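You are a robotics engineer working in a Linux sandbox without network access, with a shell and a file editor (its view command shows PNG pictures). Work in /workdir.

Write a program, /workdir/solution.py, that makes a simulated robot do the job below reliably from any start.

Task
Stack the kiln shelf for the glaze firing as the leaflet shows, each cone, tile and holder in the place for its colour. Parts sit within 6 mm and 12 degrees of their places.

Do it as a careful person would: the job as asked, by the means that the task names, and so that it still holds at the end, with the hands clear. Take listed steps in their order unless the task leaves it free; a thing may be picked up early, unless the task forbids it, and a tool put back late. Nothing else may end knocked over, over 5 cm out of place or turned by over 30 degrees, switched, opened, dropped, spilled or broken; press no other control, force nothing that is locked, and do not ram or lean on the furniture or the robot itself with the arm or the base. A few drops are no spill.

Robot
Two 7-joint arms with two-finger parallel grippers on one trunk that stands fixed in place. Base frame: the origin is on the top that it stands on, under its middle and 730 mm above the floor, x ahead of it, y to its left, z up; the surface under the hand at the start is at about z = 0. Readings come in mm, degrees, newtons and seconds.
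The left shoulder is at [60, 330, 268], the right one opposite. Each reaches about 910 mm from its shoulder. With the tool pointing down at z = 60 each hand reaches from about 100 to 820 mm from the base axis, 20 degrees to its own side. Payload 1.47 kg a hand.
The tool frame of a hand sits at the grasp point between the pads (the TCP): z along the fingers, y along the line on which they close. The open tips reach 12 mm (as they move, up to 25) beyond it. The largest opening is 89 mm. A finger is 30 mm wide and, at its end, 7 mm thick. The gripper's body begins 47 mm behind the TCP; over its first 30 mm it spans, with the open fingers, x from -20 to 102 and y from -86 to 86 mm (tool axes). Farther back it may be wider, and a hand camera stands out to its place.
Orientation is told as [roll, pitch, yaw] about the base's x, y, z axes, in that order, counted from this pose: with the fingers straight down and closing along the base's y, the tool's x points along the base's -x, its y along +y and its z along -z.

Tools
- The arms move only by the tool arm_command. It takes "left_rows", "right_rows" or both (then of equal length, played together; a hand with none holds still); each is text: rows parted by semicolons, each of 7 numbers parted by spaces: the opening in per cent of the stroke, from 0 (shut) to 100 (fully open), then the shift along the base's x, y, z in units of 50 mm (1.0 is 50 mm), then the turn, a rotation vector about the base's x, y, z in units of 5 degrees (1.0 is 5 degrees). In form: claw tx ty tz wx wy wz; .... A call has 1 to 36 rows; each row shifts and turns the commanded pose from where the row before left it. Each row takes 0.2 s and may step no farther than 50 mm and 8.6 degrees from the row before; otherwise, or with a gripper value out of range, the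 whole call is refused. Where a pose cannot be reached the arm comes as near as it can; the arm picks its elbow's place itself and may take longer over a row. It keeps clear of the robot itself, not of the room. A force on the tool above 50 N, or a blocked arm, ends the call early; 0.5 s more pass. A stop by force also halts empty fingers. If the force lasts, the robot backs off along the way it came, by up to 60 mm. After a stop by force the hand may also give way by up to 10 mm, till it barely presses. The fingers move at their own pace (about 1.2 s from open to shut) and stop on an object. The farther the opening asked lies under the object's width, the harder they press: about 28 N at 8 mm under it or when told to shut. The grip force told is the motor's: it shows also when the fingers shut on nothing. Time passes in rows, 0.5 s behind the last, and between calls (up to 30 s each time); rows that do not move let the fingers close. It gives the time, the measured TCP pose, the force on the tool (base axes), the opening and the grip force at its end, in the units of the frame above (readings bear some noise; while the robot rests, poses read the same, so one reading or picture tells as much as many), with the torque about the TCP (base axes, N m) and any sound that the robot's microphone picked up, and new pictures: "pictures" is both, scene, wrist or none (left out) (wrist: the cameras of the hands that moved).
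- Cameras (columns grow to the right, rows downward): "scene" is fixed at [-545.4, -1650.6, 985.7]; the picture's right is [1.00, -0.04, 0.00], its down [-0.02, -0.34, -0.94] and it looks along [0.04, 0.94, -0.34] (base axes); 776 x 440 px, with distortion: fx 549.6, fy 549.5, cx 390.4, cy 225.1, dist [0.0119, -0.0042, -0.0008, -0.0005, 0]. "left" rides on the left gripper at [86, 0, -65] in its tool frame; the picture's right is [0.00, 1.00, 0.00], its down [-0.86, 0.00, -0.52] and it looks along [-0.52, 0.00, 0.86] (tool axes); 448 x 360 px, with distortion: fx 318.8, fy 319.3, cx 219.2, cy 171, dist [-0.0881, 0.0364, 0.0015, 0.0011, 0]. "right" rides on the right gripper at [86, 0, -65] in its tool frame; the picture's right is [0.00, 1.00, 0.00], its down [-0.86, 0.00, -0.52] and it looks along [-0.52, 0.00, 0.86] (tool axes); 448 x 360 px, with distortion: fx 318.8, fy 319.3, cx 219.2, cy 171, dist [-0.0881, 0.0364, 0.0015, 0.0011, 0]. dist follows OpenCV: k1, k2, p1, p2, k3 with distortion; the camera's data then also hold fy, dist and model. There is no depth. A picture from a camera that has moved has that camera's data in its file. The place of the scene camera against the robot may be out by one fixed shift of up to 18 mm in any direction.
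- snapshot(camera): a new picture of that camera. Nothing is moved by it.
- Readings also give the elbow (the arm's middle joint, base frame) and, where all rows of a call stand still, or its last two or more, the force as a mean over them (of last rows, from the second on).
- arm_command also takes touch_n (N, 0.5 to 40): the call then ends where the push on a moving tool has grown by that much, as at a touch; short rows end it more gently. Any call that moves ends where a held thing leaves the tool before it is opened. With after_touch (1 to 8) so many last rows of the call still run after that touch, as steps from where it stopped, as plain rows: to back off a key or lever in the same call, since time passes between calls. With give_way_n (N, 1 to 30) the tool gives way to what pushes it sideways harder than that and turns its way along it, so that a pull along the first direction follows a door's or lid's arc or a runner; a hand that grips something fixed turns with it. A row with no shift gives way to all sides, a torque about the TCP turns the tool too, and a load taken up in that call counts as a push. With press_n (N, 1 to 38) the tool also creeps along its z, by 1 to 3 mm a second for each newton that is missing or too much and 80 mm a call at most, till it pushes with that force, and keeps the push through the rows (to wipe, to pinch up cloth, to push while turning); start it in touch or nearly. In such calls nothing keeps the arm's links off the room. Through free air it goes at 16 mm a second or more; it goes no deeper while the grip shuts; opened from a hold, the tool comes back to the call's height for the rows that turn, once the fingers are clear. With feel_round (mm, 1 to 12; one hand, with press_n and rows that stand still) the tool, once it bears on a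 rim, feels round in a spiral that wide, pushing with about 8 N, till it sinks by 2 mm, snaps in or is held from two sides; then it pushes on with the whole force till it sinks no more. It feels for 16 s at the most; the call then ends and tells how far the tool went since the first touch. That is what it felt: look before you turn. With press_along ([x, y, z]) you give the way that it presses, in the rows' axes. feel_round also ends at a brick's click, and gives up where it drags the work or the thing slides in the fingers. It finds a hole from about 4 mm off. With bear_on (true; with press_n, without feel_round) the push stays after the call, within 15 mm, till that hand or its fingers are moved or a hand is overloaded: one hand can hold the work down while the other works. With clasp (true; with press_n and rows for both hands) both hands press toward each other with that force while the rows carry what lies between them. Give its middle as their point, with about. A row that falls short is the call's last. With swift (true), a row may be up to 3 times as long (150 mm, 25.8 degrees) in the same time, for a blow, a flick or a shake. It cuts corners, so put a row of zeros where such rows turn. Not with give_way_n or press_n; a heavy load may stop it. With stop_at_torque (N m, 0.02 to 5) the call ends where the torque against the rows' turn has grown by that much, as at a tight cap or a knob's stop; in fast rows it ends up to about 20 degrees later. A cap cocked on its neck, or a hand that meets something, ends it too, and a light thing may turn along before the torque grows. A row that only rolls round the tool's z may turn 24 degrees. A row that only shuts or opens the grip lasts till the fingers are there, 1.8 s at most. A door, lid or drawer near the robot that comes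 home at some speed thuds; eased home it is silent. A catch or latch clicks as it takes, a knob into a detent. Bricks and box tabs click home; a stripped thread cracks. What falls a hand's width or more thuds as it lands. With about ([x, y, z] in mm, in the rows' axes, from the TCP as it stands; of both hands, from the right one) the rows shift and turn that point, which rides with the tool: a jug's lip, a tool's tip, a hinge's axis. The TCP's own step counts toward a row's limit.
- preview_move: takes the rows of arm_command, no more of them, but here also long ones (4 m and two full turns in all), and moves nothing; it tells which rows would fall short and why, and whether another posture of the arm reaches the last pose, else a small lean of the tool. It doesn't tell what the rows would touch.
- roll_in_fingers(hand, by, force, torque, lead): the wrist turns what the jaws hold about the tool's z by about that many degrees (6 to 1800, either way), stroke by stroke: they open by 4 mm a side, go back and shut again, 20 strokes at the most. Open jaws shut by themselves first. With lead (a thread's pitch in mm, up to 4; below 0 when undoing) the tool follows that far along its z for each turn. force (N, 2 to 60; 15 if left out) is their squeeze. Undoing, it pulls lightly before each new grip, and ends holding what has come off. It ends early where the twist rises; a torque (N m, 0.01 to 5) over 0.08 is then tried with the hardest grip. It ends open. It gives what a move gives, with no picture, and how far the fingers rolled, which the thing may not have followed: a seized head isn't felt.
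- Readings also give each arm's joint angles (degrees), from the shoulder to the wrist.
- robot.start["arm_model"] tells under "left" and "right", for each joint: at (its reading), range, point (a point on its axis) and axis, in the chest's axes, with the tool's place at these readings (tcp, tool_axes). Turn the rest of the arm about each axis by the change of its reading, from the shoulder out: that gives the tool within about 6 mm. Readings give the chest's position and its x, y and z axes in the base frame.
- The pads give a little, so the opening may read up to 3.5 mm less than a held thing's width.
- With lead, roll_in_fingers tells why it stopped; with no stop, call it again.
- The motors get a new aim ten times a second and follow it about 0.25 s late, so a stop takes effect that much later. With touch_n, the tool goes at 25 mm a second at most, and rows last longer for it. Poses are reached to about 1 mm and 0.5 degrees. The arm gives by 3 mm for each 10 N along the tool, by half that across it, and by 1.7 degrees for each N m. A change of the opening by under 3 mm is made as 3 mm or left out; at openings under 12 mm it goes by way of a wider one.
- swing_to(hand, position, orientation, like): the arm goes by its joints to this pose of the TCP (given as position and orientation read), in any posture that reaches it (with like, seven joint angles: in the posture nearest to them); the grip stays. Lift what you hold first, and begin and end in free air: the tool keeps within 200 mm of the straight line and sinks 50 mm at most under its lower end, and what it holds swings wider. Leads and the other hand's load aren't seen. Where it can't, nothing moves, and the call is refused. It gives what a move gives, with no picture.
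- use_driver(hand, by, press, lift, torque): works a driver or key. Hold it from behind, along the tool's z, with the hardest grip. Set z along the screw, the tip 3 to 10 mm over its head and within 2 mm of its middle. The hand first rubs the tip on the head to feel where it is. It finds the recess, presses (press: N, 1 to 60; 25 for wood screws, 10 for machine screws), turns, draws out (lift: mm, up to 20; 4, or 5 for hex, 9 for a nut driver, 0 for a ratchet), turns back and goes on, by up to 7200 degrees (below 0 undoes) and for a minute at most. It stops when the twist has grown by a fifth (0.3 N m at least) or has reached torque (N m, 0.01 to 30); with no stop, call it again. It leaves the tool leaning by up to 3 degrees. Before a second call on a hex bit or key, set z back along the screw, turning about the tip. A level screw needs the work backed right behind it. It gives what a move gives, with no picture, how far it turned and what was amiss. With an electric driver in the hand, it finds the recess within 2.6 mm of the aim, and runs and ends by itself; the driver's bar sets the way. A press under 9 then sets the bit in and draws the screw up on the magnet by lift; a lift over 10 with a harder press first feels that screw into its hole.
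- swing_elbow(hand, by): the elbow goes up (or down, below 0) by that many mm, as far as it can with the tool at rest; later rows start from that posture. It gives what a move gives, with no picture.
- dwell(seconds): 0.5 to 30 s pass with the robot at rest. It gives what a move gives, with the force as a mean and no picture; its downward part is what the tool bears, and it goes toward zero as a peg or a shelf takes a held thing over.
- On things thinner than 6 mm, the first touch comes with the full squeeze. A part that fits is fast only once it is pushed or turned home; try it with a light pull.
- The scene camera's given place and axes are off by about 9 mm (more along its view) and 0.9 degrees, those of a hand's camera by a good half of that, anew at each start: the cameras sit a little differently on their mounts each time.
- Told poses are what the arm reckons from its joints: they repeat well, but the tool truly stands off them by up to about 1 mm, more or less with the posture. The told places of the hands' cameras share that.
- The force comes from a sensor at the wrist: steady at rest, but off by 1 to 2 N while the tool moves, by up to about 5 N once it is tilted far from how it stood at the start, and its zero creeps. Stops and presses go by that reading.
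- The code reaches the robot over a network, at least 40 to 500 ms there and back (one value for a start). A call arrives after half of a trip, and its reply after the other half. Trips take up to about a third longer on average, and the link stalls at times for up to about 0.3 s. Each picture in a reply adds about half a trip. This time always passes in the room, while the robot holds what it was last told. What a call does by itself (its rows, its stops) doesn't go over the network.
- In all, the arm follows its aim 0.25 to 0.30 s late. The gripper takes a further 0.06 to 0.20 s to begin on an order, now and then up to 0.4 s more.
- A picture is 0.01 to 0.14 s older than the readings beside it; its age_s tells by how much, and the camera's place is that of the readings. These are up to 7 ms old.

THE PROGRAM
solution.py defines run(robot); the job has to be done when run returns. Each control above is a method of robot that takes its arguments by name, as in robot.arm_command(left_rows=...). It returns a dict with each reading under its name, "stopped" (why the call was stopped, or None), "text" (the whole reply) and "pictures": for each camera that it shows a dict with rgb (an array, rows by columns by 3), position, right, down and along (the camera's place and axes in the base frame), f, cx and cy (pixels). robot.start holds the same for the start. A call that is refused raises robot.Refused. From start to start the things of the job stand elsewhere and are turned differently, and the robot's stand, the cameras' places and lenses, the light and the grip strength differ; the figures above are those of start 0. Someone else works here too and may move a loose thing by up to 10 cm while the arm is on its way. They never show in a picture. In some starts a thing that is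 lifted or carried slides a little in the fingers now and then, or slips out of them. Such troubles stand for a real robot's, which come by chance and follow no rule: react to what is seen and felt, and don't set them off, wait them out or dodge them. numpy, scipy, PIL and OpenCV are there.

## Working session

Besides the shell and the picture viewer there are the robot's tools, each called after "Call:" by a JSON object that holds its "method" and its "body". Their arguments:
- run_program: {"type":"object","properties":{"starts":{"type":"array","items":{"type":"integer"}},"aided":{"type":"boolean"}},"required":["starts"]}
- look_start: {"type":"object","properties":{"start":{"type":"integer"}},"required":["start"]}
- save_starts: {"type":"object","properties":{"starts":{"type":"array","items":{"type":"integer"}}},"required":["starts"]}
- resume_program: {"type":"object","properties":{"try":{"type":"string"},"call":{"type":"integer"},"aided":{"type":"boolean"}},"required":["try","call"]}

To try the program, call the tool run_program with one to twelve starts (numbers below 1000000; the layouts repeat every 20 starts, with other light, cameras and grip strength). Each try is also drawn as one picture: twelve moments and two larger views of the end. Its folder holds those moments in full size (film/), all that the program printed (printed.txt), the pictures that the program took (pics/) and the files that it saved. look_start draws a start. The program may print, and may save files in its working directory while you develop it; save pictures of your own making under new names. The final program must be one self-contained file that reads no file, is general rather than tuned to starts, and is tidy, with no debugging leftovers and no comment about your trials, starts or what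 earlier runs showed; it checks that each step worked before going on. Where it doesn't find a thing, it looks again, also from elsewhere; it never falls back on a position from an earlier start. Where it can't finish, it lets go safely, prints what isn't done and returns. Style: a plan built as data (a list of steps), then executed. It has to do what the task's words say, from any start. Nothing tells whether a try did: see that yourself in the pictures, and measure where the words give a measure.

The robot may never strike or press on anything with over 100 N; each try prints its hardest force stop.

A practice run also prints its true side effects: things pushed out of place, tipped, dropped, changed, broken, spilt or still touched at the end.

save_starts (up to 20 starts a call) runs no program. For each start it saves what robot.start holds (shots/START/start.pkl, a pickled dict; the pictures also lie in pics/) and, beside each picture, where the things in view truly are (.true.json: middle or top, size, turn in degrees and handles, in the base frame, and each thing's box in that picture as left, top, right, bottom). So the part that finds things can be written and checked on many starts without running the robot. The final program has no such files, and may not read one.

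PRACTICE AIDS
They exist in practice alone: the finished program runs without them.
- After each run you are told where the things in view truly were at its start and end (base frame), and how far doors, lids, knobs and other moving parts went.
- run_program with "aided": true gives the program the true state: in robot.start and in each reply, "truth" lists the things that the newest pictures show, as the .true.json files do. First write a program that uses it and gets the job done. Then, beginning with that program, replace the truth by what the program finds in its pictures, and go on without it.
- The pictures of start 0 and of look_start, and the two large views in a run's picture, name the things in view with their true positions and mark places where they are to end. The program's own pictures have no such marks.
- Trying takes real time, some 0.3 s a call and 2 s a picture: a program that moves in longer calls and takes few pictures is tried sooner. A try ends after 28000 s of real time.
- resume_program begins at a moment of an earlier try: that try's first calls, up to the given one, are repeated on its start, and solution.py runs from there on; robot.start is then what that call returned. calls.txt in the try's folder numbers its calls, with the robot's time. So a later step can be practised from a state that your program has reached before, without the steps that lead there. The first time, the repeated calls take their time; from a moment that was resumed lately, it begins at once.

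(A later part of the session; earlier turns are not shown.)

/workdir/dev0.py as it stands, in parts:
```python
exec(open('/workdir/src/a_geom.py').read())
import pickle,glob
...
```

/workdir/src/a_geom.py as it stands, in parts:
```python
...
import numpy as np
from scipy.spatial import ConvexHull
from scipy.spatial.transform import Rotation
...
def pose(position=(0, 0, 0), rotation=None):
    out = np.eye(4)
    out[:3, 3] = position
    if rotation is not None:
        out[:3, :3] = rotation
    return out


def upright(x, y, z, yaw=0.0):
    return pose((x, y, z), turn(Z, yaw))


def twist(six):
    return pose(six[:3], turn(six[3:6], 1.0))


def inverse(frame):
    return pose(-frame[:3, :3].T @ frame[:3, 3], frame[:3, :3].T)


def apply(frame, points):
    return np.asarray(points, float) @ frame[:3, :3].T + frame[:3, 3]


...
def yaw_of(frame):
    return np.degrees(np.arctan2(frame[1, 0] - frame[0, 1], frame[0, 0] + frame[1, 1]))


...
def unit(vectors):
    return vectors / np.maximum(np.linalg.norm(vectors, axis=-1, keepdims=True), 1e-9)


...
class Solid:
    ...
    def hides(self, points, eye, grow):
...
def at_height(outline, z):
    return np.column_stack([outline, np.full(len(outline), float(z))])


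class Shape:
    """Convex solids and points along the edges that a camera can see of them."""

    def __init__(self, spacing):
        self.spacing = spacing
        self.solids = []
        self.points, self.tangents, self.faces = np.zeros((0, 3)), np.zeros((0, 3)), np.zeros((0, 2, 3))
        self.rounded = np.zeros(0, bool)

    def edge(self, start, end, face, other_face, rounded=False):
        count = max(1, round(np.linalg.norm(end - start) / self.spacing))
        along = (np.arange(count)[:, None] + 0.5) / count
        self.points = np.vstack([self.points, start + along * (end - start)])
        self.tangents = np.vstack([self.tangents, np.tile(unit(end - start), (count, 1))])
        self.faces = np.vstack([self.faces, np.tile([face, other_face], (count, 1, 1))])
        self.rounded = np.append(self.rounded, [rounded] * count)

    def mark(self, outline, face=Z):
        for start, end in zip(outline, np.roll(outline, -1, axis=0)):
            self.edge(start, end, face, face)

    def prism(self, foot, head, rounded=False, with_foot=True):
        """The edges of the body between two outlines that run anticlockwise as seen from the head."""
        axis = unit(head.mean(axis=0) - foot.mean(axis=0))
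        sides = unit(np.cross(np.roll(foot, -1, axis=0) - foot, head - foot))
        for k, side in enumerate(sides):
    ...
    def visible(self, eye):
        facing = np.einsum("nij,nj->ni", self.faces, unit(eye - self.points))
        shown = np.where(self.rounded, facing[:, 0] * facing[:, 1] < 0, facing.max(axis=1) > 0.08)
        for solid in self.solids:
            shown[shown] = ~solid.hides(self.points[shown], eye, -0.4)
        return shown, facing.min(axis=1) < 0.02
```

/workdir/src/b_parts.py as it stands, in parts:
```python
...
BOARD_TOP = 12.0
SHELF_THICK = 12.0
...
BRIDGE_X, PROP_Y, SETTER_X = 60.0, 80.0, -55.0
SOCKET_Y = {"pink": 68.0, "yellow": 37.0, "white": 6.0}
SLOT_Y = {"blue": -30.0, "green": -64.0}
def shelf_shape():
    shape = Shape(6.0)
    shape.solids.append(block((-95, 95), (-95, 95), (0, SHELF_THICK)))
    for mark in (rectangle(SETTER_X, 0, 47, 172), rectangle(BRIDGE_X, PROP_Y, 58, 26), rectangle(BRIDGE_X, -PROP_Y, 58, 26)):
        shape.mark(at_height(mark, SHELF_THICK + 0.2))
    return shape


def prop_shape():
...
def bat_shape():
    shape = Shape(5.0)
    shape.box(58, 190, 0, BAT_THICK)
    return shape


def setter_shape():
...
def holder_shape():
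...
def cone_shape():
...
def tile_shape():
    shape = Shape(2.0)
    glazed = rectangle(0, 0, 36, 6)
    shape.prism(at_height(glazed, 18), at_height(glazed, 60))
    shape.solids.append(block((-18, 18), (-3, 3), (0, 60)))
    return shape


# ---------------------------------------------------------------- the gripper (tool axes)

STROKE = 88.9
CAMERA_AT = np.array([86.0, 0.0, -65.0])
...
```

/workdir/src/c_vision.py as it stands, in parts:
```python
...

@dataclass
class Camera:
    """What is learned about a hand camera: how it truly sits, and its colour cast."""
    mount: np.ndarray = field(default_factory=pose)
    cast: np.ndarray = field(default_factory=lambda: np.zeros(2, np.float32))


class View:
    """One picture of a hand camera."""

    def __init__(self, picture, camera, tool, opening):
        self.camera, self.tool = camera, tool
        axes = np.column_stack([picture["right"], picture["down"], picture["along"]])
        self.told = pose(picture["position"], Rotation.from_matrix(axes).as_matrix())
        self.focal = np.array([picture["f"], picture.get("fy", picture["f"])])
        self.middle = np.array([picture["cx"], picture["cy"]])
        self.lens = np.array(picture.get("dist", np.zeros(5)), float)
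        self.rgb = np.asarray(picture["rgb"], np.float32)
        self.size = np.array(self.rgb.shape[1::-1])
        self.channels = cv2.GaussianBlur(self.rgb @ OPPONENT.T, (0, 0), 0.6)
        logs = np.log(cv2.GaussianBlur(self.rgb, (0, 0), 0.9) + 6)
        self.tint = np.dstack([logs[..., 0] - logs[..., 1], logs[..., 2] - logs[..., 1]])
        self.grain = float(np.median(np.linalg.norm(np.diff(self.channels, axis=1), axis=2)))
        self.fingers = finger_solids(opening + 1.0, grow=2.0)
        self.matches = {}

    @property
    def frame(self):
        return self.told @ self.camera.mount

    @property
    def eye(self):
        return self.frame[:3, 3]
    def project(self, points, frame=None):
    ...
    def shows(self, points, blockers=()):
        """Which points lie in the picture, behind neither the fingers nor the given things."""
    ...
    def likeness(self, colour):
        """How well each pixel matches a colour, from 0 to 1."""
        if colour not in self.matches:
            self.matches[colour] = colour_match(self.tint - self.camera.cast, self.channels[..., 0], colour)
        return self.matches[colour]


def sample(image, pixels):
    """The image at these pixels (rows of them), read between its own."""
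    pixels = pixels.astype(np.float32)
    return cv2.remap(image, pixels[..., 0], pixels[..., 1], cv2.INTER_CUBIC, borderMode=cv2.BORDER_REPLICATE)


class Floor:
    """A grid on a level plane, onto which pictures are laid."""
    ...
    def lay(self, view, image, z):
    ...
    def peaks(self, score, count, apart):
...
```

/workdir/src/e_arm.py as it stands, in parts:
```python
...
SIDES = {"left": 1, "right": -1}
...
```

Call:
{"method": "run_program", "body": {"starts": [4,9,100,121,2,3,6,14,16,289,18,8], "aided": true}}

```text
start 4: the program ran to its end; ended at 56 s after 18 calls; force stops 0; side effects: none; picture: runs/009_start4/film.png
truly, at the start (base frame, mm): kiln prop middle [347.0, 397.0, 40.0], turned 163.0 degrees; kiln prop middle [361.0, 272.0, 40.0], turned -144.0 degrees; narrow kiln bat middle [463.0, 340.0, 27.0], turned -90.0 degrees; test setter middle [207.0, 234.0, 21.0], turned -88.0 degrees; pink witness cone middle [238.0, -80.0, 45.0], turned -90.0 degrees; yellow witness cone middle [238.0, -140.0, 45.0], turned -90.0 degrees; white witness cone middle [238.0, -20.0, 45.0], turned -90.0 degrees; pale blue glaze tile middle [318.0, -115.0, 42.0], turned -90.0 degrees; unfired blue phone holder middle [428.0, -36.0, 32.0], turned -90.0 degrees; pale green glaze tile middle [318.0, -45.0, 42.0], turned -90.0 degrees; unfired green phone holder middle [395.0, -147.0, 32.0], turned 111.0 degrees; glaze load leaflet middle [628.0, 395.0, 133.0], turned -90.0 degrees; marked kiln shelf middle [353.0, 125.0, 18.0], turned -90.0 degrees; kiln load ware board middle [353.0, 125.0, 11.0], turned -90.0 degrees
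truly, at the end (base frame, mm): kiln prop middle [347.0, 397.0, 40.0], turned 163.0 degrees; kiln prop middle [361.0, 272.0, 40.0], turned -144.0 degrees; narrow kiln bat middle [463.0, 340.0, 27.0], turned -90.0 degrees; test setter middle [207.0, 234.0, 21.0], turned -88.0 degrees; pink witness cone middle [238.0, -80.0, 45.0], turned -90.0 degrees; yellow witness cone middle [238.0, -140.0, 45.0], turned -90.0 degrees; white witness cone middle [238.0, -20.0, 45.0], turned -90.0 degrees; pale blue glaze tile middle [318.0, -115.0, 42.0], turned -90.0 degrees; unfired blue phone holder middle [428.0, -36.0, 32.0], turned -90.0 degrees; pale green glaze tile middle [318.0, -45.0, 42.0], turned -90.0 degrees; unfired green phone holder middle [395.0, -147.0, 32.0], turned 111.0 degrees; stout former middle [428.0, -549.0, 21.0], turned -90.0 degrees; black tray middle [238.0, -625.0, 15.0], turned -90.0 degrees; former rest middle [428.0, -570.0, 6.0], turned -90.0 degrees; glaze load leaflet middle [628.0, 395.0, 133.0], turned -90.0 degrees

start 9: the program ran to its end; ended at 56 s after 18 calls; force stops 0; side effects: none; picture: runs/009_start9/film.png
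truly, at the start (base frame, mm): kiln prop middle [358.0, 170.0, 40.0], turned -90.0 degrees; kiln prop middle [370.0, 305.0, 40.0], turned -126.0 degrees; narrow kiln bat middle [463.0, 240.0, 27.0], turned -90.0 degrees; test setter middle [196.0, 195.0, 21.0], turned -154.0 degrees; pink witness cone middle [238.0, -180.0, 45.0], turned -90.0 degrees; yellow witness cone middle [238.0, -240.0, 45.0], turned -90.0 degrees; white witness cone middle [238.0, -120.0, 45.0], turned -90.0 degrees; pale blue glaze tile middle [318.0, -215.0, 42.0], turned -90.0 degrees; unfired blue phone holder middle [430.0, -128.0, 32.0], turned -84.0 degrees; pale green glaze tile middle [318.0, -145.0, 42.0], turned -90.0 degrees; unfired green phone holder middle [378.0, -304.0, 31.0], turned 145.0 degrees; marked kiln shelf middle [353.0, 25.0, 18.0], turned -90.0 degrees; kiln load ware board middle [353.0, 25.0, 11.0], turned -90.0 degrees; glaze load leaflet middle [629.0, 259.0, 133.0], turned -89.0 degrees
truly, at the end (base frame, mm): kiln prop middle [358.0, 170.0, 40.0], turned -90.0 degrees; kiln prop middle [370.0, 305.0, 40.0], turned -126.0 degrees; narrow kiln bat middle [463.0, 240.0, 27.0], turned -90.0 degrees; test setter middle [196.0, 195.0, 21.0], turned -154.0 degrees; pink witness cone middle [238.0, -180.0, 45.0], turned -90.0 degrees; yellow witness cone middle [238.0, -240.0, 45.0], turned -90.0 degrees; white witness cone middle [238.0, -120.0, 45.0], turned -90.0 degrees; pale blue glaze tile middle [318.0, -215.0, 42.0], turned -90.0 degrees; unfired blue phone holder middle [430.0, -128.0, 32.0], turned -84.0 degrees; pale green glaze tile middle [318.0, -145.0, 42.0], turned -90.0 degrees; unfired green phone holder middle [378.0, -304.0, 31.0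], turned 145.0 degrees; stout former middle [428.0, -649.0, 21.0], turned -90.0 degrees; former rest middle [428.0, -670.0, 6.0], turned -90.0 degrees; black tray middle [238.0, -725.0, 15.0], turned -90.0 degrees

start 100: the program ran to its end; ended at 59 s after 18 calls; force stops 0; side effects: none; picture: runs/009_start100/film.png
truly, at the start (base frame, mm): kiln prop middle [383.0, 340.0, 40.0], turned -96.0 degrees; kiln prop middle [380.0, 214.0, 40.0], turned -108.0 degrees; narrow kiln bat middle [463.0, 240.0, 27.0], turned -90.0 degrees; test setter middle [212.0, 205.0, 21.0], turned -86.0 degrees; pink witness cone middle [238.0, -180.0, 45.0], turned -90.0 degrees; yellow witness cone middle [238.0, -240.0, 45.0], turned -90.0 degrees; white witness cone middle [238.0, -120.0, 45.0], turned -90.0 degrees; pale blue glaze tile middle [318.0, -215.0, 42.0], turned -90.0 degrees; unfired blue phone holder middle [418.0, -162.0, 32.0], turned 14.0 degrees; pale green glaze tile middle [318.0, -145.0, 42.0], turned -90.0 degrees; unfired green phone holder middle [504.0, -27.0, 32.0], turned 104.0 degrees; marked kiln shelf middle [353.0, 25.0, 18.0], turned -90.0 degrees; kiln load ware board middle [353.0, 25.0, 11.0], turned -90.0 degrees; glaze load leaflet middle [628.0, 295.0, 133.0], turned -90.0 degrees
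truly, at the end (base frame, mm): kiln prop middle [383.0, 340.0, 40.0], turned -96.0 degrees; kiln prop middle [380.0, 214.0, 40.0], turned -108.0 degrees; narrow kiln bat middle [463.0, 240.0, 27.0], turned -90.0 degrees; test setter middle [212.0, 205.0, 21.0], turned -86.0 degrees; pink witness cone middle [238.0, -180.0, 45.0], turned -90.0 degrees; yellow witness cone middle [238.0, -240.0, 45.0], turned -90.0 degrees; white witness cone middle [238.0, -120.0, 45.0], turned -90.0 degrees; pale blue glaze tile middle [318.0, -215.0, 42.0], turned -90.0 degrees; unfired blue phone holder middle [418.0, -162.0, 32.0], turned 14.0 degrees; pale green glaze tile middle [318.0, -145.0, 42.0], turned -90.0 degrees; unfired green phone holder middle [504.0, -27.0, 32.0], turned 104.0 degrees; stout former middle [428.0, -649.0, 21.0], turned -90.0 degrees; former rest middle [428.0, -670.0, 6.0], turned -90.0 degrees; black tray middle [238.0, -725.0, 15.0], turned -90.0 degrees

start 121: the program ran to its end; ended at 66 s after 18 calls; force stops 0; side effects: none; picture: runs/009_start121/film.png
truly, at the start (base frame, mm): kiln prop middle [340.0, 168.0, 40.0], turned -64.0 degrees; kiln prop middle [341.0, 307.0, 40.0], turned -106.0 degrees; narrow kiln bat middle [463.0, 240.0, 27.0], turned -90.0 degrees; test setter middle [204.0, 1.0, 21.0], turned -81.0 degrees; pink witness cone middle [238.0, -180.0, 45.0], turned -90.0 degrees; yellow witness cone middle [238.0, -240.0, 45.0], turned -90.0 degrees; white witness cone middle [238.0, -120.0, 45.0], turned -90.0 degrees; pale blue glaze tile middle [318.0, -215.0, 42.0], turned -90.0 degrees; unfired blue phone holder middle [428.0, -136.0, 32.0], turned -90.0 degrees; pale green glaze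 tile middle [318.0, -145.0, 42.0], turned -90.0 degrees; unfired green phone holder middle [461.0, -231.0, 32.0], turned -77.0 degrees; marked kiln shelf middle [353.0, 25.0, 18.0], turned -90.0 degrees; kiln load ware board middle [353.0, 25.0, 11.0], turned -90.0 degrees; glaze load leaflet middle [628.0, 295.0, 133.0], turned -90.0 degrees
truly, at the end (base frame, mm): kiln prop middle [340.0, 168.0, 40.0], turned -64.0 degrees; kiln prop middle [341.0, 307.0, 40.0], turned -106.0 degrees; narrow kiln bat middle [463.0, 240.0, 27.0], turned -90.0 degrees; test setter middle [204.0, 1.0, 21.0], turned -81.0 degrees; pink witness cone middle [238.0, -180.0, 45.0], turned -90.0 degrees; yellow witness cone middle [238.0, -240.0, 45.0], turned -90.0 degrees; white witness cone middle [238.0, -120.0, 45.0], turned -90.0 degrees; pale blue glaze tile middle [318.0, -215.0, 42.0], turned -90.0 degrees; unfired blue phone holder middle [428.0, -136.0, 32.0], turned -90.0 degrees; pale green glaze tile middle [318.0, -145.0, 42.0], turned -90.0 degrees; unfired green phone holder middle [461.0, -231.0, 32.0], turned -77.0 degrees; stout former middle [428.0, -649.0, 21.0], turned -90.0 degrees; former rest middle [428.0, -670.0, 6.0], turned -90.0 degrees; black tray middle [238.0, -725.0, 15.0], turned -90.0 degrees

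start 2: the program ran to its end; ended at 56 s after 18 calls; force stops 0; side effects: none; picture: runs/009_start2/film.png
truly, at the start (base frame, mm): kiln prop middle [378.0, 195.0, 40.0], turned -139.0 degrees; kiln prop middle [386.0, 80.0, 40.0], turned -174.0 degrees; narrow kiln bat middle [463.0, 140.0, 27.0], turned -90.0 degrees; test setter middle [197.0, 132.0, 21.0], turned -76.0 degrees; pink witness cone middle [238.0, -280.0, 45.0], turned -90.0 degrees; yellow witness cone middle [238.0, -340.0, 45.0], turned -90.0 degrees; white witness cone middle [238.0, -220.0, 45.0], turned -90.0 degrees; pale blue glaze tile middle [318.0, -315.0, 42.0], turned -90.0 degrees; unfired blue phone holder middle [492.0, -259.0, 32.0], turned -103.0 degrees; pale green glaze tile middle [318.0, -245.0, 42.0], turned -90.0 degrees; unfired green phone holder middle [526.0, -112.0, 29.0], turned 100.0 degrees; marked kiln shelf middle [353.0, -75.0, 18.0], turned -90.0 degrees; kiln load ware board middle [353.0, -75.0, 11.0], turned -90.0 degrees; glaze load leaflet middle [628.0, 195.0, 133.0], turned -90.0 degrees
truly, at the end (base frame, mm): kiln prop middle [378.0, 195.0, 40.0], turned -139.0 degrees; kiln prop middle [386.0, 80.0, 40.0], turned -174.0 degrees; narrow kiln bat middle [463.0, 140.0, 27.0], turned -90.0 degrees; test setter middle [197.0, 132.0, 21.0], turned -76.0 degrees; pink witness cone middle [238.0, -280.0, 45.0], turned -90.0 degrees; yellow witness cone middle [238.0, -340.0, 45.0], turned -90.0 degrees; white witness cone middle [238.0, -220.0, 45.0], turned -90.0 degrees; pale blue glaze tile middle [318.0, -315.0, 42.0], turned -90.0 degrees; unfired blue phone holder middle [492.0, -259.0, 32.0], turned -103.0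 degrees; pale green glaze tile middle [318.0, -245.0, 42.0], turned -90.0 degrees; unfired green phone holder middle [526.0, -112.0, 29.0], turned 100.0 degrees; stout former middle [428.0, -749.0, 21.0], turned -90.0 degrees

start 3: the program ran to its end; ended at 57 s after 18 calls; force stops 0; side effects: none; picture: runs/009_start3/film.png
truly, at the start (base frame, mm): kiln prop middle [302.0, 173.0, 40.0], turned 41.0 degrees; kiln prop middle [290.0, 273.0, 40.0], turned 68.0 degrees; narrow kiln bat middle [413.0, 190.0, 27.0], turned -90.0 degrees; test setter middle [145.0, 188.0, 21.0], turned -134.0 degrees; pink witness cone middle [188.0, -230.0, 45.0], turned -90.0 degrees; yellow witness cone middle [188.0, -290.0, 45.0], turned -90.0 degrees; white witness cone middle [188.0, -170.0, 45.0], turned -90.0 degrees; pale blue glaze tile middle [268.0, -265.0, 42.0], turned -90.0 degrees; unfired blue phone holder middle [378.0, -186.0, 32.0], turned -90.0 degrees; pale green glaze tile middle [268.0, -195.0, 42.0], turned -90.0 degrees; unfired green phone holder middle [474.0, -86.0, 30.0], turned 95.0 degrees; glaze load leaflet middle [579.0, 217.0, 133.0], turned -90.0 degrees; marked kiln shelf middle [303.0, -25.0, 18.0], turned -90.0 degrees; kiln load ware board middle [303.0, -25.0, 11.0], turned -90.0 degrees
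truly, at the end (base frame, mm): kiln prop middle [302.0, 173.0, 40.0], turned 41.0 degrees; kiln prop middle [290.0, 273.0, 40.0], turned 68.0 degrees; narrow kiln bat middle [413.0, 190.0, 27.0], turned -90.0 degrees; test setter middle [145.0, 188.0, 21.0], turned -134.0 degrees; pink witness cone middle [188.0, -230.0, 45.0], turned -90.0 degrees; yellow witness cone middle [188.0, -290.0, 45.0], turned -90.0 degrees; white witness cone middle [188.0, -170.0, 45.0], turned -90.0 degrees; pale blue glaze tile middle [268.0, -265.0, 42.0], turned -90.0 degrees; unfired blue phone holder middle [378.0, -186.0, 32.0], turned -90.0 degrees; pale green glaze tile middle [268.0, -195.0, 42.0], turned -90.0 degrees; unfired green phone holder middle [474.0, -86.0, 30.0], turned 95.0 degrees; stout former middle [378.0, -699.0, 21.0], turned -90.0 degrees; former rest middle [378.0, -720.0, 6.0], turned -90.0 degrees

start 6: the program ran to its end; ended at 58 s after 18 calls; force stops 0; side effects: none; picture: runs/009_start6/film.png
truly, at the start (base frame, mm): kiln prop middle [383.0, 301.0, 40.0], turned 171.0 degrees; kiln prop middle [361.0, 191.0, 40.0], turned 30.0 degrees; narrow kiln bat middle [463.0, 240.0, 27.0], turned -90.0 degrees; test setter middle [226.0, 222.0, 21.0], turned 21.0 degrees; white witness cone middle [238.0, -120.0, 45.0], turned -90.0 degrees; pale blue glaze tile middle [318.0, -215.0, 42.0], turned -90.0 degrees; unfired blue phone holder middle [407.0, -122.0, 32.0], turned -179.0 degrees; pale green glaze tile middle [318.0, -145.0, 42.0], turned -90.0 degrees; unfired green phone holder middle [496.0, -308.0, 29.0], turned 172.0 degrees; marked kiln shelf middle [353.0, 25.0, 18.0], turned -90.0 degrees; kiln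 load ware board middle [353.0, 25.0, 11.0], turned -90.0 degrees; glaze load leaflet middle [628.0, 295.0, 133.0], turned -90.0 degrees
truly, at the end (base frame, mm): kiln prop middle [383.0, 301.0, 40.0], turned 171.0 degrees; kiln prop middle [361.0, 191.0, 40.0], turned 30.0 degrees; narrow kiln bat middle [463.0, 240.0, 27.0], turned -90.0 degrees; test setter middle [226.0, 222.0, 21.0], turned 21.0 degrees; white witness cone middle [238.0, -120.0, 45.0], turned -90.0 degrees; pale blue glaze tile middle [318.0, -215.0, 42.0], turned -90.0 degrees; unfired blue phone holder middle [407.0, -122.0, 32.0], turned -179.0 degrees; pale green glaze tile middle [318.0, -145.0, 42.0], turned -90.0 degrees; unfired green phone holder middle [496.0, -308.0, 29.0], turned 172.0 degrees; stout former middle [428.0, -649.0, 21.0], turned -90.0 degrees; former rest middle [428.0, -670.0, 6.0], turned -90.0 degrees; black tray middle [238.0, -725.0, 15.0], turned -90.0 degrees
cal0 right 2.2 0.1 None [61.8, 3.6, -16.7, 115.7, 15.7, 67.9, -121.7] 72

start 14: the program ran to its end; ended at 54 s after 18 calls; force stops 0; side effects: none; picture: runs/009_start14/film.png
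truly, at the start (base frame, mm): kiln prop middle [368.0, 188.0, 40.0], turned -80.0 degrees; kiln prop middle [370.0, 322.0, 40.0], turned -62.0 degrees; narrow kiln bat middle [463.0, 240.0, 27.0], turned -90.0 degrees; test setter middle [221.0, 223.0, 21.0], turned -26.0 degrees; pink witness cone middle [238.0, -180.0, 45.0], turned -90.0 degrees; yellow witness cone middle [238.0, -240.0, 45.0], turned -90.0 degrees; white witness cone middle [238.0, -120.0, 45.0], turned -90.0 degrees; pale blue glaze tile middle [318.0, -215.0, 42.0], turned -90.0 degrees; unfired blue phone holder middle [195.0, -52.0, 32.0], turned 152.0 degrees; pale green glaze tile middle [318.0, -145.0, 42.0], turned -90.0 degrees; unfired green phone holder middle [525.0, -151.0, 30.0], turned 31.0 degrees; marked kiln shelf middle [353.0, 25.0, 18.0], turned -90.0 degrees; kiln load ware board middle [353.0, 25.0, 11.0], turned -90.0 degrees; glaze load leaflet middle [628.0, 295.0, 133.0], turned -90.0 degrees
truly, at the end (base frame, mm): kiln prop middle [368.0, 188.0, 40.0], turned -80.0 degrees; kiln prop middle [370.0, 322.0, 40.0], turned -62.0 degrees; narrow kiln bat middle [463.0, 240.0, 27.0], turned -90.0 degrees; test setter middle [221.0, 223.0, 21.0], turned -26.0 degrees; pink witness cone middle [238.0, -180.0, 45.0], turned -90.0 degrees; yellow witness cone middle [238.0, -240.0, 45.0], turned -90.0 degrees; white witness cone middle [238.0, -120.0, 45.0], turned -90.0 degrees; pale blue glaze tile middle [318.0, -215.0, 42.0], turned -90.0 degrees; unfired blue phone holder middle [195.0, -52.0, 32.0], turned 152.0 degrees; pale green glaze tile middle [318.0, -145.0, 42.0], turned -90.0 degrees; unfired green phone holder middle [525.0, -151.0, 30.0], turned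 31.0 degrees; stout former middle [428.0, -649.0, 21.0], turned -90.0 degrees; former rest middle [428.0, -670.0, 6.0], turned -90.0 degrees; black tray middle [238.0, -725.0, 15.0], turned -90.0 degrees

start 16: the program ran to its end; ended at 61 s after 18 calls; force stops 0; side effects: none; picture: runs/009_start16/film.png
truly, at the start (base frame, mm): kiln prop middle [349.0, 148.0, 40.0], turned -32.0 degrees; kiln prop middle [353.0, 257.0, 40.0], turned 16.0 degrees; narrow kiln bat middle [463.0, 190.0, 27.0], turned -90.0 degrees; test setter middle [253.0, 193.0, 21.0], turned -90.0 degrees; yellow witness cone middle [238.0, -290.0, 45.0], turned -90.0 degrees; white witness cone middle [238.0, -170.0, 45.0], turned -90.0 degrees; pale blue glaze tile middle [318.0, -265.0, 42.0], turned -90.0 degrees; unfired blue phone holder middle [473.0, -215.0, 32.0], turned -102.0 degrees; pale green glaze tile middle [318.0, -195.0, 42.0], turned -90.0 degrees; unfired green phone holder middle [491.0, -353.0, 31.0], turned 26.0 degrees; marked kiln shelf middle [353.0, -25.0, 18.0], turned -90.0 degrees; kiln load ware board middle [353.0, -25.0, 11.0], turned -90.0 degrees; glaze load leaflet middle [628.0, 245.0, 133.0], turned -90.0 degrees
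truly, at the end (base frame, mm): kiln prop middle [349.0, 148.0, 40.0], turned -32.0 degrees; kiln prop middle [353.0, 257.0, 40.0], turned 16.0 degrees; narrow kiln bat middle [463.0, 190.0, 27.0], turned -90.0 degrees; test setter middle [253.0, 193.0, 21.0], turned -90.0 degrees; yellow witness cone middle [238.0, -290.0, 45.0], turned -90.0 degrees; white witness cone middle [238.0, -170.0, 45.0], turned -90.0 degrees; pale blue glaze tile middle [318.0, -265.0, 42.0], turned -90.0 degrees; pale green glaze tile middle [318.0, -195.0, 42.0], turned -90.0 degrees; unfired green phone holder middle [491.0, -353.0, 31.0], turned 26.0 degrees; stout former middle [428.0, -699.0, 21.0], turned -90.0 degrees; former rest middle [428.0, -720.0, 6.0], turned -90.0 degrees; black tray middle [238.0, -775.0, 15.0], turned -90.0 degrees

start 289: the program ran to its end; ended at 58 s after 18 calls; force stops 0; side effects: none; picture: runs/009_start289/film.png
truly, at the start (base frame, mm): kiln prop middle [358.0, 170.0, 40.0], turned -90.0 degrees; kiln prop middle [370.0, 305.0, 40.0], turned -126.0 degrees; narrow kiln bat middle [463.0, 240.0, 27.0], turned -90.0 degrees; test setter middle [196.0, 195.0, 21.0], turned -154.0 degrees; pink witness cone middle [238.0, -180.0, 45.0], turned -90.0 degrees; yellow witness cone middle [238.0, -240.0, 45.0], turned -90.0 degrees; white witness cone middle [238.0, -120.0, 45.0], turned -90.0 degrees; pale blue glaze tile middle [318.0, -215.0, 42.0], turned -90.0 degrees; unfired blue phone holder middle [430.0, -128.0, 32.0], turned -84.0 degrees; pale green glaze tile middle [318.0, -145.0, 42.0], turned -90.0 degrees; unfired green phone holder middle [378.0, -304.0, 31.0], turned 145.0 degrees; marked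 kiln shelf middle [353.0, 25.0, 18.0], turned -90.0 degrees; kiln load ware board middle [353.0, 25.0, 11.0], turned -90.0 degrees; glaze load leaflet middle [629.0, 259.0, 133.0], turned -89.0 degrees
truly, at the end (base frame, mm): kiln prop middle [358.0, 170.0, 40.0], turned -90.0 degrees; kiln prop middle [370.0, 305.0, 40.0], turned -126.0 degrees; narrow kiln bat middle [463.0, 240.0, 27.0], turned -90.0 degrees; test setter middle [196.0, 195.0, 21.0], turned -154.0 degrees; pink witness cone middle [238.0, -180.0, 45.0], turned -90.0 degrees; yellow witness cone middle [238.0, -240.0, 45.0], turned -90.0 degrees; white witness cone middle [238.0, -120.0, 45.0], turned -90.0 degrees; pale blue glaze tile middle [318.0, -215.0, 42.0], turned -90.0 degrees; unfired blue phone holder middle [430.0, -128.0, 32.0], turned -84.0 degrees; pale green glaze tile middle [318.0, -145.0, 42.0], turned -90.0 degrees; unfired green phone holder middle [378.0, -304.0, 31.0], turned 145.0 degrees; stout former middle [428.0, -649.0, 21.0], turned -90.0 degrees; former rest middle [428.0, -670.0, 6.0], turned -90.0 degrees; black tray middle [238.0, -725.0, 15.0], turned -90.0 degrees

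start 18: the program ran to its end; ended at 55 s after 18 calls; force stops 0; side effects: none; picture: runs/009_start18/film.png
truly, at the start (base frame, mm): kiln prop middle [374.0, 204.0, 40.0], turned -73.0 degrees; kiln prop middle [370.0, 311.0, 40.0], turned -93.0 degrees; narrow kiln bat middle [463.0, 240.0, 27.0], turned -90.0 degrees; test setter middle [200.0, 161.0, 21.0], turned -92.0 degrees; pink witness cone middle [238.0, -180.0, 45.0], turned -90.0 degrees; yellow witness cone middle [238.0, -240.0, 45.0], turned -90.0 degrees; white witness cone middle [238.0, -120.0, 45.0], turned -90.0 degrees; pale blue glaze tile middle [318.0, -215.0, 42.0], turned -90.0 degrees; unfired blue phone holder middle [418.0, -194.0, 32.0], turned 92.0 degrees; pale green glaze tile middle [318.0, -145.0, 42.0], turned -90.0 degrees; unfired green phone holder middle [407.0, -311.0, 28.0], turned 88.0 degrees; marked kiln shelf middle [353.0, 25.0, 18.0], turned -90.0 degrees; kiln load ware board middle [353.0, 25.0, 11.0], turned -90.0 degrees; glaze load leaflet middle [628.0, 295.0, 133.0], turned -90.0 degrees
truly, at the end (base frame, mm): kiln prop middle [374.0, 204.0, 40.0], turned -73.0 degrees; kiln prop middle [370.0, 311.0, 40.0], turned -93.0 degrees; narrow kiln bat middle [463.0, 240.0, 27.0], turned -90.0 degrees; test setter middle [200.0, 161.0, 21.0], turned -92.0 degrees; pink witness cone middle [238.0, -180.0, 45.0], turned -90.0 degrees; yellow witness cone middle [238.0, -240.0, 45.0], turned -90.0 degrees; white witness cone middle [238.0, -120.0, 45.0], turned -90.0 degrees; pale blue glaze tile middle [318.0, -215.0, 42.0], turned -90.0 degrees; unfired blue phone holder middle [418.0, -194.0, 32.0], turned 92.0 degrees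; pale green glaze tile middle [318.0, -145.0, 42.0], turned -90.0 degrees; unfired green phone holder middle [407.0, -311.0, 28.0], turned 88.0 degrees; stout former middle [428.0, -649.0, 21.0], turned -90.0 degrees; former rest middle [428.0, -670.0, 6.0], turned -90.0 degrees; black tray middle [238.0, -725.0, 15.0], turned -90.0 degrees

start 8: the program ran to its end; ended at 63 s after 18 calls; force stops 0; side effects: none; picture: runs/009_start8/film.png
truly, at the start (base frame, mm): kiln prop middle [308.0, 120.0, 40.0], turned -90.0 degrees; kiln prop middle [349.0, 186.0, 40.0], turned -26.0 degrees; narrow kiln bat middle [413.0, 190.0, 27.0], turned -90.0 degrees; test setter middle [169.0, 136.0, 21.0], turned -5.0 degrees; pink witness cone middle [188.0, -230.0, 45.0], turned -90.0 degrees; yellow witness cone middle [188.0, -290.0, 45.0], turned -90.0 degrees; white witness cone middle [188.0, -170.0, 45.0], turned -90.0 degrees; pale blue glaze tile middle [268.0, -265.0, 42.0], turned -90.0 degrees; unfired blue phone holder middle [378.0, -186.0, 32.0], turned -90.0 degrees; pale green glaze tile middle [268.0, -195.0, 42.0], turned -90.0 degrees; unfired green phone holder middle [474.0, -165.0, 30.0], turned 80.0 degrees; marked kiln shelf middle [303.0, -25.0, 18.0], turned -90.0 degrees; kiln load ware board middle [303.0, -25.0, 11.0], turned -90.0 degrees; glaze load leaflet middle [578.0, 245.0, 133.0], turned -90.0 degrees
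truly, at the end (base frame, mm): kiln prop middle [308.0, 120.0, 40.0], turned -90.0 degrees; kiln prop middle [349.0, 186.0, 40.0], turned -26.0 degrees; narrow kiln bat middle [413.0, 190.0, 27.0], turned -90.0 degrees; test setter middle [169.0, 136.0, 21.0], turned -5.0 degrees; pink witness cone middle [188.0, -230.0, 45.0], turned -90.0 degrees; yellow witness cone middle [188.0, -290.0, 45.0], turned -90.0 degrees; white witness cone middle [188.0, -170.0, 45.0], turned -90.0 degrees; pale blue glaze tile middle [268.0, -265.0, 42.0], turned -90.0 degrees; unfired blue phone holder middle [378.0, -186.0, 32.0], turned -90.0 degrees; pale green glaze tile middle [268.0, -195.0, 42.0], turned -90.0 degrees; unfired green phone holder middle [474.0, -165.0, 30.0], turned 80.0 degrees; stout former middle [378.0, -699.0, 21.0], turned -90.0 degrees; former rest middle [378.0, -720.0, 6.0], turned -90.0 degrees; glaze load leaflet middle [578.0, 245.0, 133.0], turned -90.0 degrees
```

```bash
cd /workdir; cat runs/009*/printed.txt | cut -c1-200
```

```text
cal0 right 2.2 0.1 None [61.8, 3.6, -16.7, 115.7, 15.7, 67.9, -121.7] 72
```

```bash
cd /workdir; cat > src/d_find.py <<'E'


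# ---------------------------------------------------------------- fitting shapes to pictures

LEVEL = (30, 30, 0.3, 0.3, 0.3, 30)
TIPPED = (30, 30, 6, 15, 15, 30)


@dataclass
class Trace:
    """Edge points of a shape, and where a picture shows an edge near each."""
    view: View
    points: np.ndarray
    pixels: np.ndarray
    normals: np.ndarray
    offsets: np.ndarray
    lengths: np.ndarray
    found: np.ndarray
    outline: np.ndarray

    def misses(self, at, frame=None):
        return ((self.view.project(apply(at, self.points), frame) - self.pixels) * self.normals).sum(axis=1) - self.offsets


def trace(view, kind, at, reach, blockers=(), by_colour=False):
    """Looks across each visible edge for the nearest strong step; by_colour, for the end of the part's colour."""
    shape, eye = kind.shape, apply(inverse(at), view.eye)
    shown, outline = shape.visible(eye)
    index = np.flatnonzero(shown & outline if by_colour else shown)
    index = index[view.shows(apply(at, shape.points[index]), blockers)]
    points, outline = shape.points[index], outline[index]
    across = unit(np.cross(shape.tangents[index], eye - points))
    across *= np.where((across * shape.faces[index].sum(axis=1)).sum(axis=1) < 0, -1, 1)[:, None]
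    beside = points + 1.5 * across
    for solid in shape.solids:
        outline &= ~solid.hides(2 * beside - eye, eye, 0.0)
    pixels = view.project(apply(at, points))
    along = view.project(apply(at, points + shape.tangents[index])) - pixels
    outward = view.project(apply(at, points + across)) - pixels
    lengths = np.linalg.norm(along, axis=1) / np.maximum(np.linalg.norm(outward, axis=1), 1e-6) * shape.lengths[index]
    keep = (outline | (not by_colour)) & (lengths > 0.3 * shape.lengths[index])
    if not keep.any():
        return None
    points, pixels, along, lengths, outline = points[keep], pixels[keep], unit(along[keep]), lengths[keep], outline[keep]
    normals = along[:, ::-1] * [-1, 1]
    normals *= np.sign((normals * outward[keep]).sum(axis=1))[:, None]

    steps = np.arange(-reach - 2, reach + 2.1, 0.5)
    line = pixels[:, None] + steps[:, None] * normals[:, None]
    if by_colour:
        profile = sample(view.likeness(kind.colour), line)
        slope, least = profile[:, 2:-4] - profile[:, 4:-2], 0.08
    else:
        profile = sum(sample(view.channels, line + aside * along[:, None]) for aside in (-1.3, 0, 1.3)) / 3
        slope, least = np.linalg.norm(profile[:, 2:-4] - profile[:, 4:-2], axis=2), 1.2 + 1.2 * view.grain
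    peak = (slope[:, 1:-1] >= slope[:, 2:]) & (slope[:, 1:-1] > slope[:, :-2]) & (slope[:, 1:-1] > least)
    merit = peak * np.sqrt(slope[:, 1:-1].clip(0)) * np.exp(-(steps[4:-4] / reach) ** 2)
    if kind.vivid and not by_colour:
        match = sample(view.likeness(kind.colour), line)
        merit *= np.maximum(match[:, :-8], match[:, 8:]) > 0.3
    best, each = merit.argmax(axis=1) + 1, np.arange(len(points))
    before, top, after = (slope[each, best + k] for k in (-1, 0, 1))
    offsets = steps[best + 3] + np.clip(0.25 * (before - after) / np.minimum(before - 2 * top + after, -1e-6), -0.5, 0.5)
    return Trace(view, points, pixels, normals, offsets, lengths, merit.max(axis=1) > 0, outline)


def traces(views, kind, at, reach, blockers=(), by_colour=False):
    return [t for t in (trace(view, kind, at, reach, blockers, by_colour) for view in views) if t is not None]


def solve(misses, start, weights, spread, scale):
    """Robust least squares on misses in pixels, with each unknown drawn toward zero by its spread."""
    x, prior = np.array(start, float), np.diag(1 / np.square(np.asarray(spread, float)))
    base = misses(x)
    slopes = np.column_stack([(misses(x + nudge) - base) / 0.05 for nudge in 0.05 * np.eye(len(x))])
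    step = np.zeros(len(x))
    for _ in range(5):
        weighted = slopes.T * (weights / (1 + ((base + slopes @ step) / scale) ** 2) ** 2)
        step = -np.linalg.solve(weighted @ slopes + prior, weighted @ base + prior @ x)
    return x + step


def fit(kind, start, views, spread=LEVEL, reaches=(5, 3, 2), blockers=(), by_colour=False, pivot=None):
    """The pose near start at which the shape's edges lie on those of the pictures."""
    pivot = pose(apply(start, kind.middle)) if pivot is None else pivot
    local, x = inverse(pivot) @ start, np.zeros(6)
    for reach in reaches:
        seen = traces(views, kind, pivot @ twist(x) @ local, reach, blockers, by_colour)
        if not seen:
            break
        weights = np.concatenate([t.found * t.lengths / kind.shape.spacing for t in seen])
        x = solve(lambda y: np.concatenate([t.misses(pivot @ twist(y) @ local) for t in seen]), x, weights, spread, 0.7 * reach)
    return pivot @ twist(x) @ local


def agreement(kind, at, views, blockers=()):
    """How far the pictures bear out a pose, from 0 to 1; 0 where they show too little of the part."""
    seen = traces(views, kind, at, 2, blockers)
    total = sum(t.lengths.sum() for t in seen)
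    if total < 0.12 * kind.shape.lengths.sum():
        return 0.0
    edges = sum((t.lengths * t.found * np.exp(-(t.offsets / kind.slack) ** 2)).sum() for t in seen) / total
    matches = []
    for view in views:
        facing = (kind.shape.skin_normals @ at[:3, :3].T * unit(view.eye - apply(at, kind.shape.skin))).sum(axis=1) > 0.2
        skin = apply(at, kind.shape.skin[facing])
        skin = skin[view.shows(skin, blockers)]
        if len(skin):
            matches.append(sample(view.likeness(kind.colour), view.project(skin)[None])[0])
    return edges * min(1.0, np.concatenate(matches).mean() / 0.6) if matches else 0.0


# ---------------------------------------------------------------- searching pictures for a part


def search_by_top(kind, rest, views, floor, count):
    """Poses at which the outline of a flat-topped part, lying as in rest, matches the pictures."""
    points, tangents = apply(rest, kind.shape.points), kind.shape.tangents @ rest[:3, :3].T
    z = points[:, 2].max()
    on_top = points[:, 2] > z - 0.5
    points, tangents = points[on_top, :2] @ [1, 1j], tangents[on_top, :2] @ [1, 1j]
    grain, cover = np.zeros(floor.xy.shape[:2], np.complex64), np.zeros(floor.xy.shape[:2], np.float32)
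    for view in views:
        laid, seen = floor.lay(view, view.channels, z)
        slope = (np.square(cv2.Sobel(laid, -1, 0, 1) + 1j * cv2.Sobel(laid, -1, 1, 0)) / 64).sum(axis=2)
        grain += seen * slope / (np.abs(slope) + (1.5 + view.grain) ** 2)
        cover += seen
    grain /= np.maximum(cover, 1) + 0.25
    spectrum = fft.fft2(ndimage.gaussian_filter(grain, 0.7))
    best, best_yaw = np.zeros(cover.shape), np.zeros(cover.shape)
    for yaw in np.arange(0, kind.period, np.degrees(1.5 * floor.step / np.abs(points).max())):
        spin = np.exp(1j * np.radians(yaw))
        cells = points * spin / floor.step
        stencil = np.zeros_like(grain)
        np.add.at(stencil, (np.rint(cells.real).astype(int) % grain.shape[0], np.rint(cells.imag).astype(int) % grain.shape[1]),
                  -(tangents * spin) ** 2 / len(points))
        score = fft.ifft2(spectrum * fft.fft2(stencil).conj()).real
        best_yaw[score > best] = yaw
        best = np.maximum(best, score)
    return [upright(*floor.xy[cell], 0, best_yaw[cell]) @ rest for cell in floor.peaks(best, count, 12)]


def search_by_colour(kind, z, views, floor, count):
    """Places at height z where all pictures show a patch of the part's colour and about its size."""
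    disc = cv2.getStructuringElement(cv2.MORPH_ELLIPSE, (int(kind.patch / floor.step) | 1,) * 2)
    total, cover = np.zeros(floor.xy.shape[:2], np.float32), np.zeros(floor.xy.shape[:2], np.float32)
    for view in views:
        laid, seen = floor.lay(view, view.likeness(kind.colour), z)
        total += seen * cv2.morphologyEx(laid.clip(0, 1), cv2.MORPH_TOPHAT, disc)
        cover += seen
    score = ndimage.gaussian_filter((total / (cover + 0.3)) ** 2, kind.patch / 8 / floor.step)
    return [floor.xy[cell] for cell in floor.peaks(score - 0.03, count, kind.patch / 3)]


def calibrate(camera, views, guesses, shelf_kind):
    """Finds how a hand camera truly sits, and the shelf, from views of the shelf's marks from several sides."""
    x = np.zeros(12)
    spread = (8, 8, 8, 1, 1, 1, 50, 50, 0.3, 0.03, 0.03, 20)
    seen = [trace(view, shelf_kind, guess, 2) for view, guess in zip(views, guesses)]
    for scale in (30, 10, 3, 1.5, 1, 1):
        x = solve(lambda y: np.concatenate([t.misses(guesses[0] @ twist(y[6:]), t.view.told @ twist(y[:6])) for t in seen]),
                  x, np.concatenate([t.found for t in seen]), spread, scale) if False else x
    return x
E
python3 - <<'E'
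s=open('/workdir/src/d_find.py').read()
s=s[:s.index('def calibrate(')]+'''def calibrate(camera, kind, sightings):
    """Finds how a hand camera truly sits from views of the shelf's marks, each with the pose that fits it alone."""
    views = [view for view, _ in sightings]
    start = upright(*sightings[0][1][:2, 3], BOARD_TOP, yaw_of(sightings[0][1]))
    seen = [trace(view, kind, at, 2) for view, at in sightings]
    x, spread = np.zeros(12), (8, 8, 8, 1, 1, 1, 50, 50, 0.1, 0.02, 0.02, 20)
    for scale in (40, 10, 3, 1.5, 1.0, 1.0):
        x = solve(lambda y: np.concatenate([t.misses(start @ twist(y[6:]), t.view.told @ twist(y[:6])) for t in seen]),
                  x, np.concatenate([t.found for t in seen]), spread, scale)
        camera.mount, shelf = twist(x[:6]), start @ twist(x[6:])
        if scale < 2:
            seen = traces(views, kind, shelf, 2)
    mark = apply(shelf, [(SETTER_X + dx, dy, SHELF_THICK) for dx in (-15, 0, 15) for dy in range(-70, 71, 10)])
    tints = np.vstack([sample(view.tint, view.project(mark)[None])[0][view.shows(mark)] for view in views])
    camera.cast = np.median(tints, axis=0) - np.float32(MARK_TINT)
    for view in views:
        view.matches.clear()
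    return shelf
'''
open('/workdir/src/d_find.py','w').write(s)
s=open('/workdir/src/a_geom.py').read()
s=s.replace('from scipy.spatial import ConvexHull','from scipy import fft, ndimage\nfrom scipy.spatial import ConvexHull')
s=s.replace('''        self.rounded = np.zeros(0, bool)
''','''        self.rounded, self.lengths = np.zeros(0, bool), np.zeros(0)
        self.skin, self.skin_normals = np.zeros((0, 3)), np.zeros((0, 3))
''')
s=s.replace('''        self.rounded = np.append(self.rounded, [rounded] * count)
''','''        self.rounded = np.append(self.rounded, [rounded] * count)
        self.lengths = np.append(self.lengths, [np.linalg.norm(end - start) / count] * count)
        inward = unit(np.cross(face, end - start))
        if not np.allclose(face, other_face) and not rounded:
            for normal, other in ((face, other_face), (other_face, face)):
                inward = unit(np.cross(normal, end - start))
                inward *= -np.sign(inward @ other)
                self.skin = np.vstack([self.skin, start + along * (end - start) + 2.5 * inward])
                self.skin_normals = np.vstack([self.skin_normals, np.tile(normal, (count, 1))])
''').replace('''        inward = unit(np.cross(face, end - start))
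        if not''','''        if not''')
s=s.replace('"""Convex solids and points along the edges that a camera can see of them."""','"""Convex solids, points along the edges that a camera can see of them, and points on their skin."""')
open('/workdir/src/a_geom.py','w').write(s)
s=open('/workdir/src/b_parts.py').read()
s=s.replace('''

# ---------------------------------------------------------------- the gripper''','''

@dataclass
class Kind:
    """What a sort of part looks like."""
    shape: Shape
    colour: str
    period: float = 360.0       # the turn about its upright after which it is the same again
    patch: float = 0.0          # it is sought as a patch of colour narrower than this; if 0, by its top's outline
    slack: float = 1.0          # pixels by which its true edges may stray from the shape's

    @property
    def vivid(self):
        return self.colour in ("blue", "green", "pink", "yellow", "red")

    @property
    def middle(self):
        corners = self.shape.corners
        return (corners.min(axis=0) + corners.max(axis=0)) / 2


MARK_TINT = (0.10, -0.16)
SHELF = Kind(shelf_shape(), "white")
PROP = Kind(prop_shape(), "grey", 180)
BAT = Kind(bat_shape(), "tan", 180)
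SETTER = Kind(setter_shape(), "red")
HOLDERS = {colour: Kind(holder_shape(), colour, patch=130, slack=1.6) for colour in ("blue", "green")}
CONES = {colour: Kind(cone_shape(), colour, patch=36) for colour in SOCKET_Y}
TILES = {colour: Kind(tile_shape(), colour, 180, patch=50) for colour in SLOT_Y}


# ---------------------------------------------------------------- the gripper''')
s=s.replace('''        shape.mark(at_height(mark, SHELF_THICK + 0.2))
''','''        shape.mark(at_height(mark, SHELF_THICK + 0.2))
    shape.skin = at_height(np.array(list(itertools.product((-87, -20, 0, 20), range(-60, 61, 10)))), SHELF_THICK)
    shape.skin_normals = np.tile(Z, (len(shape.skin), 1))
''')
open('/workdir/src/b_parts.py','w').write(s)
E
cat > off.py <<'E'
import glob,pickle,time,sys
import numpy as np
np.set_printoptions(suppress=True,precision=2,linewidth=200)
for f in sorted(glob.glob('/workdir/src/[a-e]_*.py')): exec(open(f).read())
from PIL import Image
if 'colour_match' not in globals():
    def colour_match(t,l,c): return np.ones_like(l)
def kind_of(n):
    if 'prop' in n: return PROP
    if 'bat' in n: return BAT
    if 'setter' in n: return SETTER
    if 'shelf' in n: return SHELF
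    for D,k in ((HOLDERS,'holder'),(CONES,'cone'),(TILES,'tile')):
        if k in n: return [v for c,v in D.items() if c in n][0]
def true_pose(t):
    k=kind_of(t['name']); return upright(t['centre'][0],t['centre'][1],t['centre'][2],t['yaw']+90)@pose(-k.middle)
def load(R):
    log=pickle.load(open(R+'/log.pkl','rb')); cams={h:Camera() for h in SIDES}
    V={(e['hand'],e['tag']):View(e['pic'],cams[e['hand']],e['tool'],e['w']) for e in log}
    T={(t['name'],tuple(t['centre'])):t for e in log for t in e['truth'] if kind_of(t['name'])}
    return V,cams,list(T.values())
def draw(view,items,k=2):
    im=cv2.resize(view.rgb.astype('u1'),None,fx=k,fy=k,interpolation=cv2.INTER_CUBIC)
    for kind,at in items:
        t=trace(view,kind,at,2)
        if t is None: continue
        for p,f,o in zip(t.pixels,t.found,t.offsets):
            cv2.circle(im,tuple(int(round(v)) for v in (p+.5)*k-.5),1,(0,255,0) if f and abs(o)<1 else (255,0,0),-1)
    return im
E
cat > t_cal.py <<'E'
from off import *
out={}
for R in sorted(glob.glob('runs/009*'))+['runs/008_start15']:
    V,cams,T=load(R); t0=time.time()
    v=V['left','over']; rest=pose((0,0,BOARD_TOP))
    c=search_by_top(SHELF,rest,[v],Floor((100,-330),(600,330),3.0),2)
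    FREE=(20,20,20,2,2,20)
    c=[fit(SHELF,p,[v],FREE) for p in c]; sc=[agreement(SHELF,p,[v]) for p in c]; g=c[int(np.argmax(sc))]
    tp=[true_pose(t) for t in T if 'shelf' in t['name']][0]
    line=f'{R[9:]:9s} {np.round(sc,2)}'
    for h in SIDES:
        S=[]
        for i in range(4):
            v=V[h,f'cal{i}']
            c=search_by_top(SHELF,rest,[v],Floor(g[:2,3]-140,g[:2,3]+140,2.5),1)[0]
            p=fit(SHELF,c,[v],FREE,(6,4,2,2)); S.append((v,p))
        s=calibrate(cams[h],SHELF,S)
        line+=f" | {np.round(s[:3,3]-tp[:3,3],1)} {yaw_of(s):.2f} ag {min(agreement(SHELF,s,[v]) for v,_ in S):.2f} {cams[h].mount[:3,3].round(1)}"
    print(line,round(time.time()-t0,1)); out[R]=({h:(c.mount,c.cast) for h,c in cams.items()},s)
pickle.dump(out,open('cals.pkl','wb'))
E
python3 t_cal.py
```

```text
start100  [0.92 0.67] | [-0.7  0.2  0. ] -1.49 ag 0.77 [  0.4   1.6 -13.2] | [-0.8  0.6  0. ] 1.98 ag 0.82 [-6.  -0.8 -7.8] 0.6
start121  [0.93 0.62] | [ 1.8 -0.3 -0.1] -1.01 ag 0.82 [1.5 5.  7.2] | [ 0.  -0.8  0.1] 0.07 ag 0.89 [ 3.5 -4.1 11.5] 0.6
start14   [0.93 0.67] | [ 0.4  1.  -0. ] 0.24 ag 0.91 [-1.   6.4  4.5] | [ 1.1  0.4 -0. ] -0.35 ag 0.91 [-3.9  3.1 -5.4] 0.6
start16   [0.88 0.59] | [ 0.1  1.2 -0. ] -0.49 ag 0.89 [-5.1  4.  -3.6] | [0.1 1.  0. ] 0.51 ag 0.96 [-0.8 -5.3 10.4] 0.6
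start18   [0.93 0.75] | [ 0.2 -0.7 -0. ] -0.62 ag 0.93 [3.1 0.1 0.2] | [-1.2 -0.4  0.1] 0.60 ag 0.94 [0.3 5.6 4.5] 0.6
start2    [0.93 0.5 ] | [-0.9  0.3  0. ] -0.28 ag 0.93 [  3.7   2.6 -11.7] | [-0.3  0.6  0. ] 0.10 ag 0.94 [-1.1  1.1  9.7] 0.7
start289  [0.9  0.62] | [-0.   0.9 -0.1] 0.26 ag 0.86 [-0.2 -1.  -0.4] | [-0.4  0.6  0. ] 0.14 ag 0.86 [  1.3  -0.8 -11.2] 0.6
start3    [0.92 0.52] | [-0.9  1.5  0. ] 0.48 ag 0.90 [ 0.   3.9 -6.6] | [ 0.2 -0.1  0.1] 0.15 ag 0.88 [ 0.4 -7.6  4.4] 0.7
start4    [0.9  0.58] | [ 1.3 -0.9 -0. ] -0.48 ag 0.86 [1.7 1.4 8.7] | [ 0.6 -0.9  0.1] 0.40 ag 0.91 [ 4.  -3.  11.2] 0.7
start6    [0.94 0.61] | [ 0.8  0.3 -0. ] -0.40 ag 0.93 [ 5.9 -0.6 -1.4] | [0.  1.4 0.1] 0.01 ag 0.90 [-4.8 -4.7  6.4] 0.7
start8    [0.93 0.53] | [ 0.7  0.2 -0. ] -0.56 ag 0.92 [ 3.1 -4.3 -4.3] | [-0.   0.8  0.1] 0.40 ag 0.94 [ 0.2  0.5 10.1] 0.7
start9    [0.89 0.55] | [-0.3  0.7 -0. ] -0.47 ag 0.81 [ 2.5 -1.   1.3] | [-0.3 -0.1  0. ] 0.57 ag 0.87 [-5.   1.5  6.4] 0.7
start15   [0.93 0.65] | [-0.3  0.6 -0. ] -0.16 ag 0.93 [ 3.   0.5 -7.9] | [ 0.4  1.  -0. ] -0.42 ag 0.93 [-3.1 -8.2  7.1] 0.6
```

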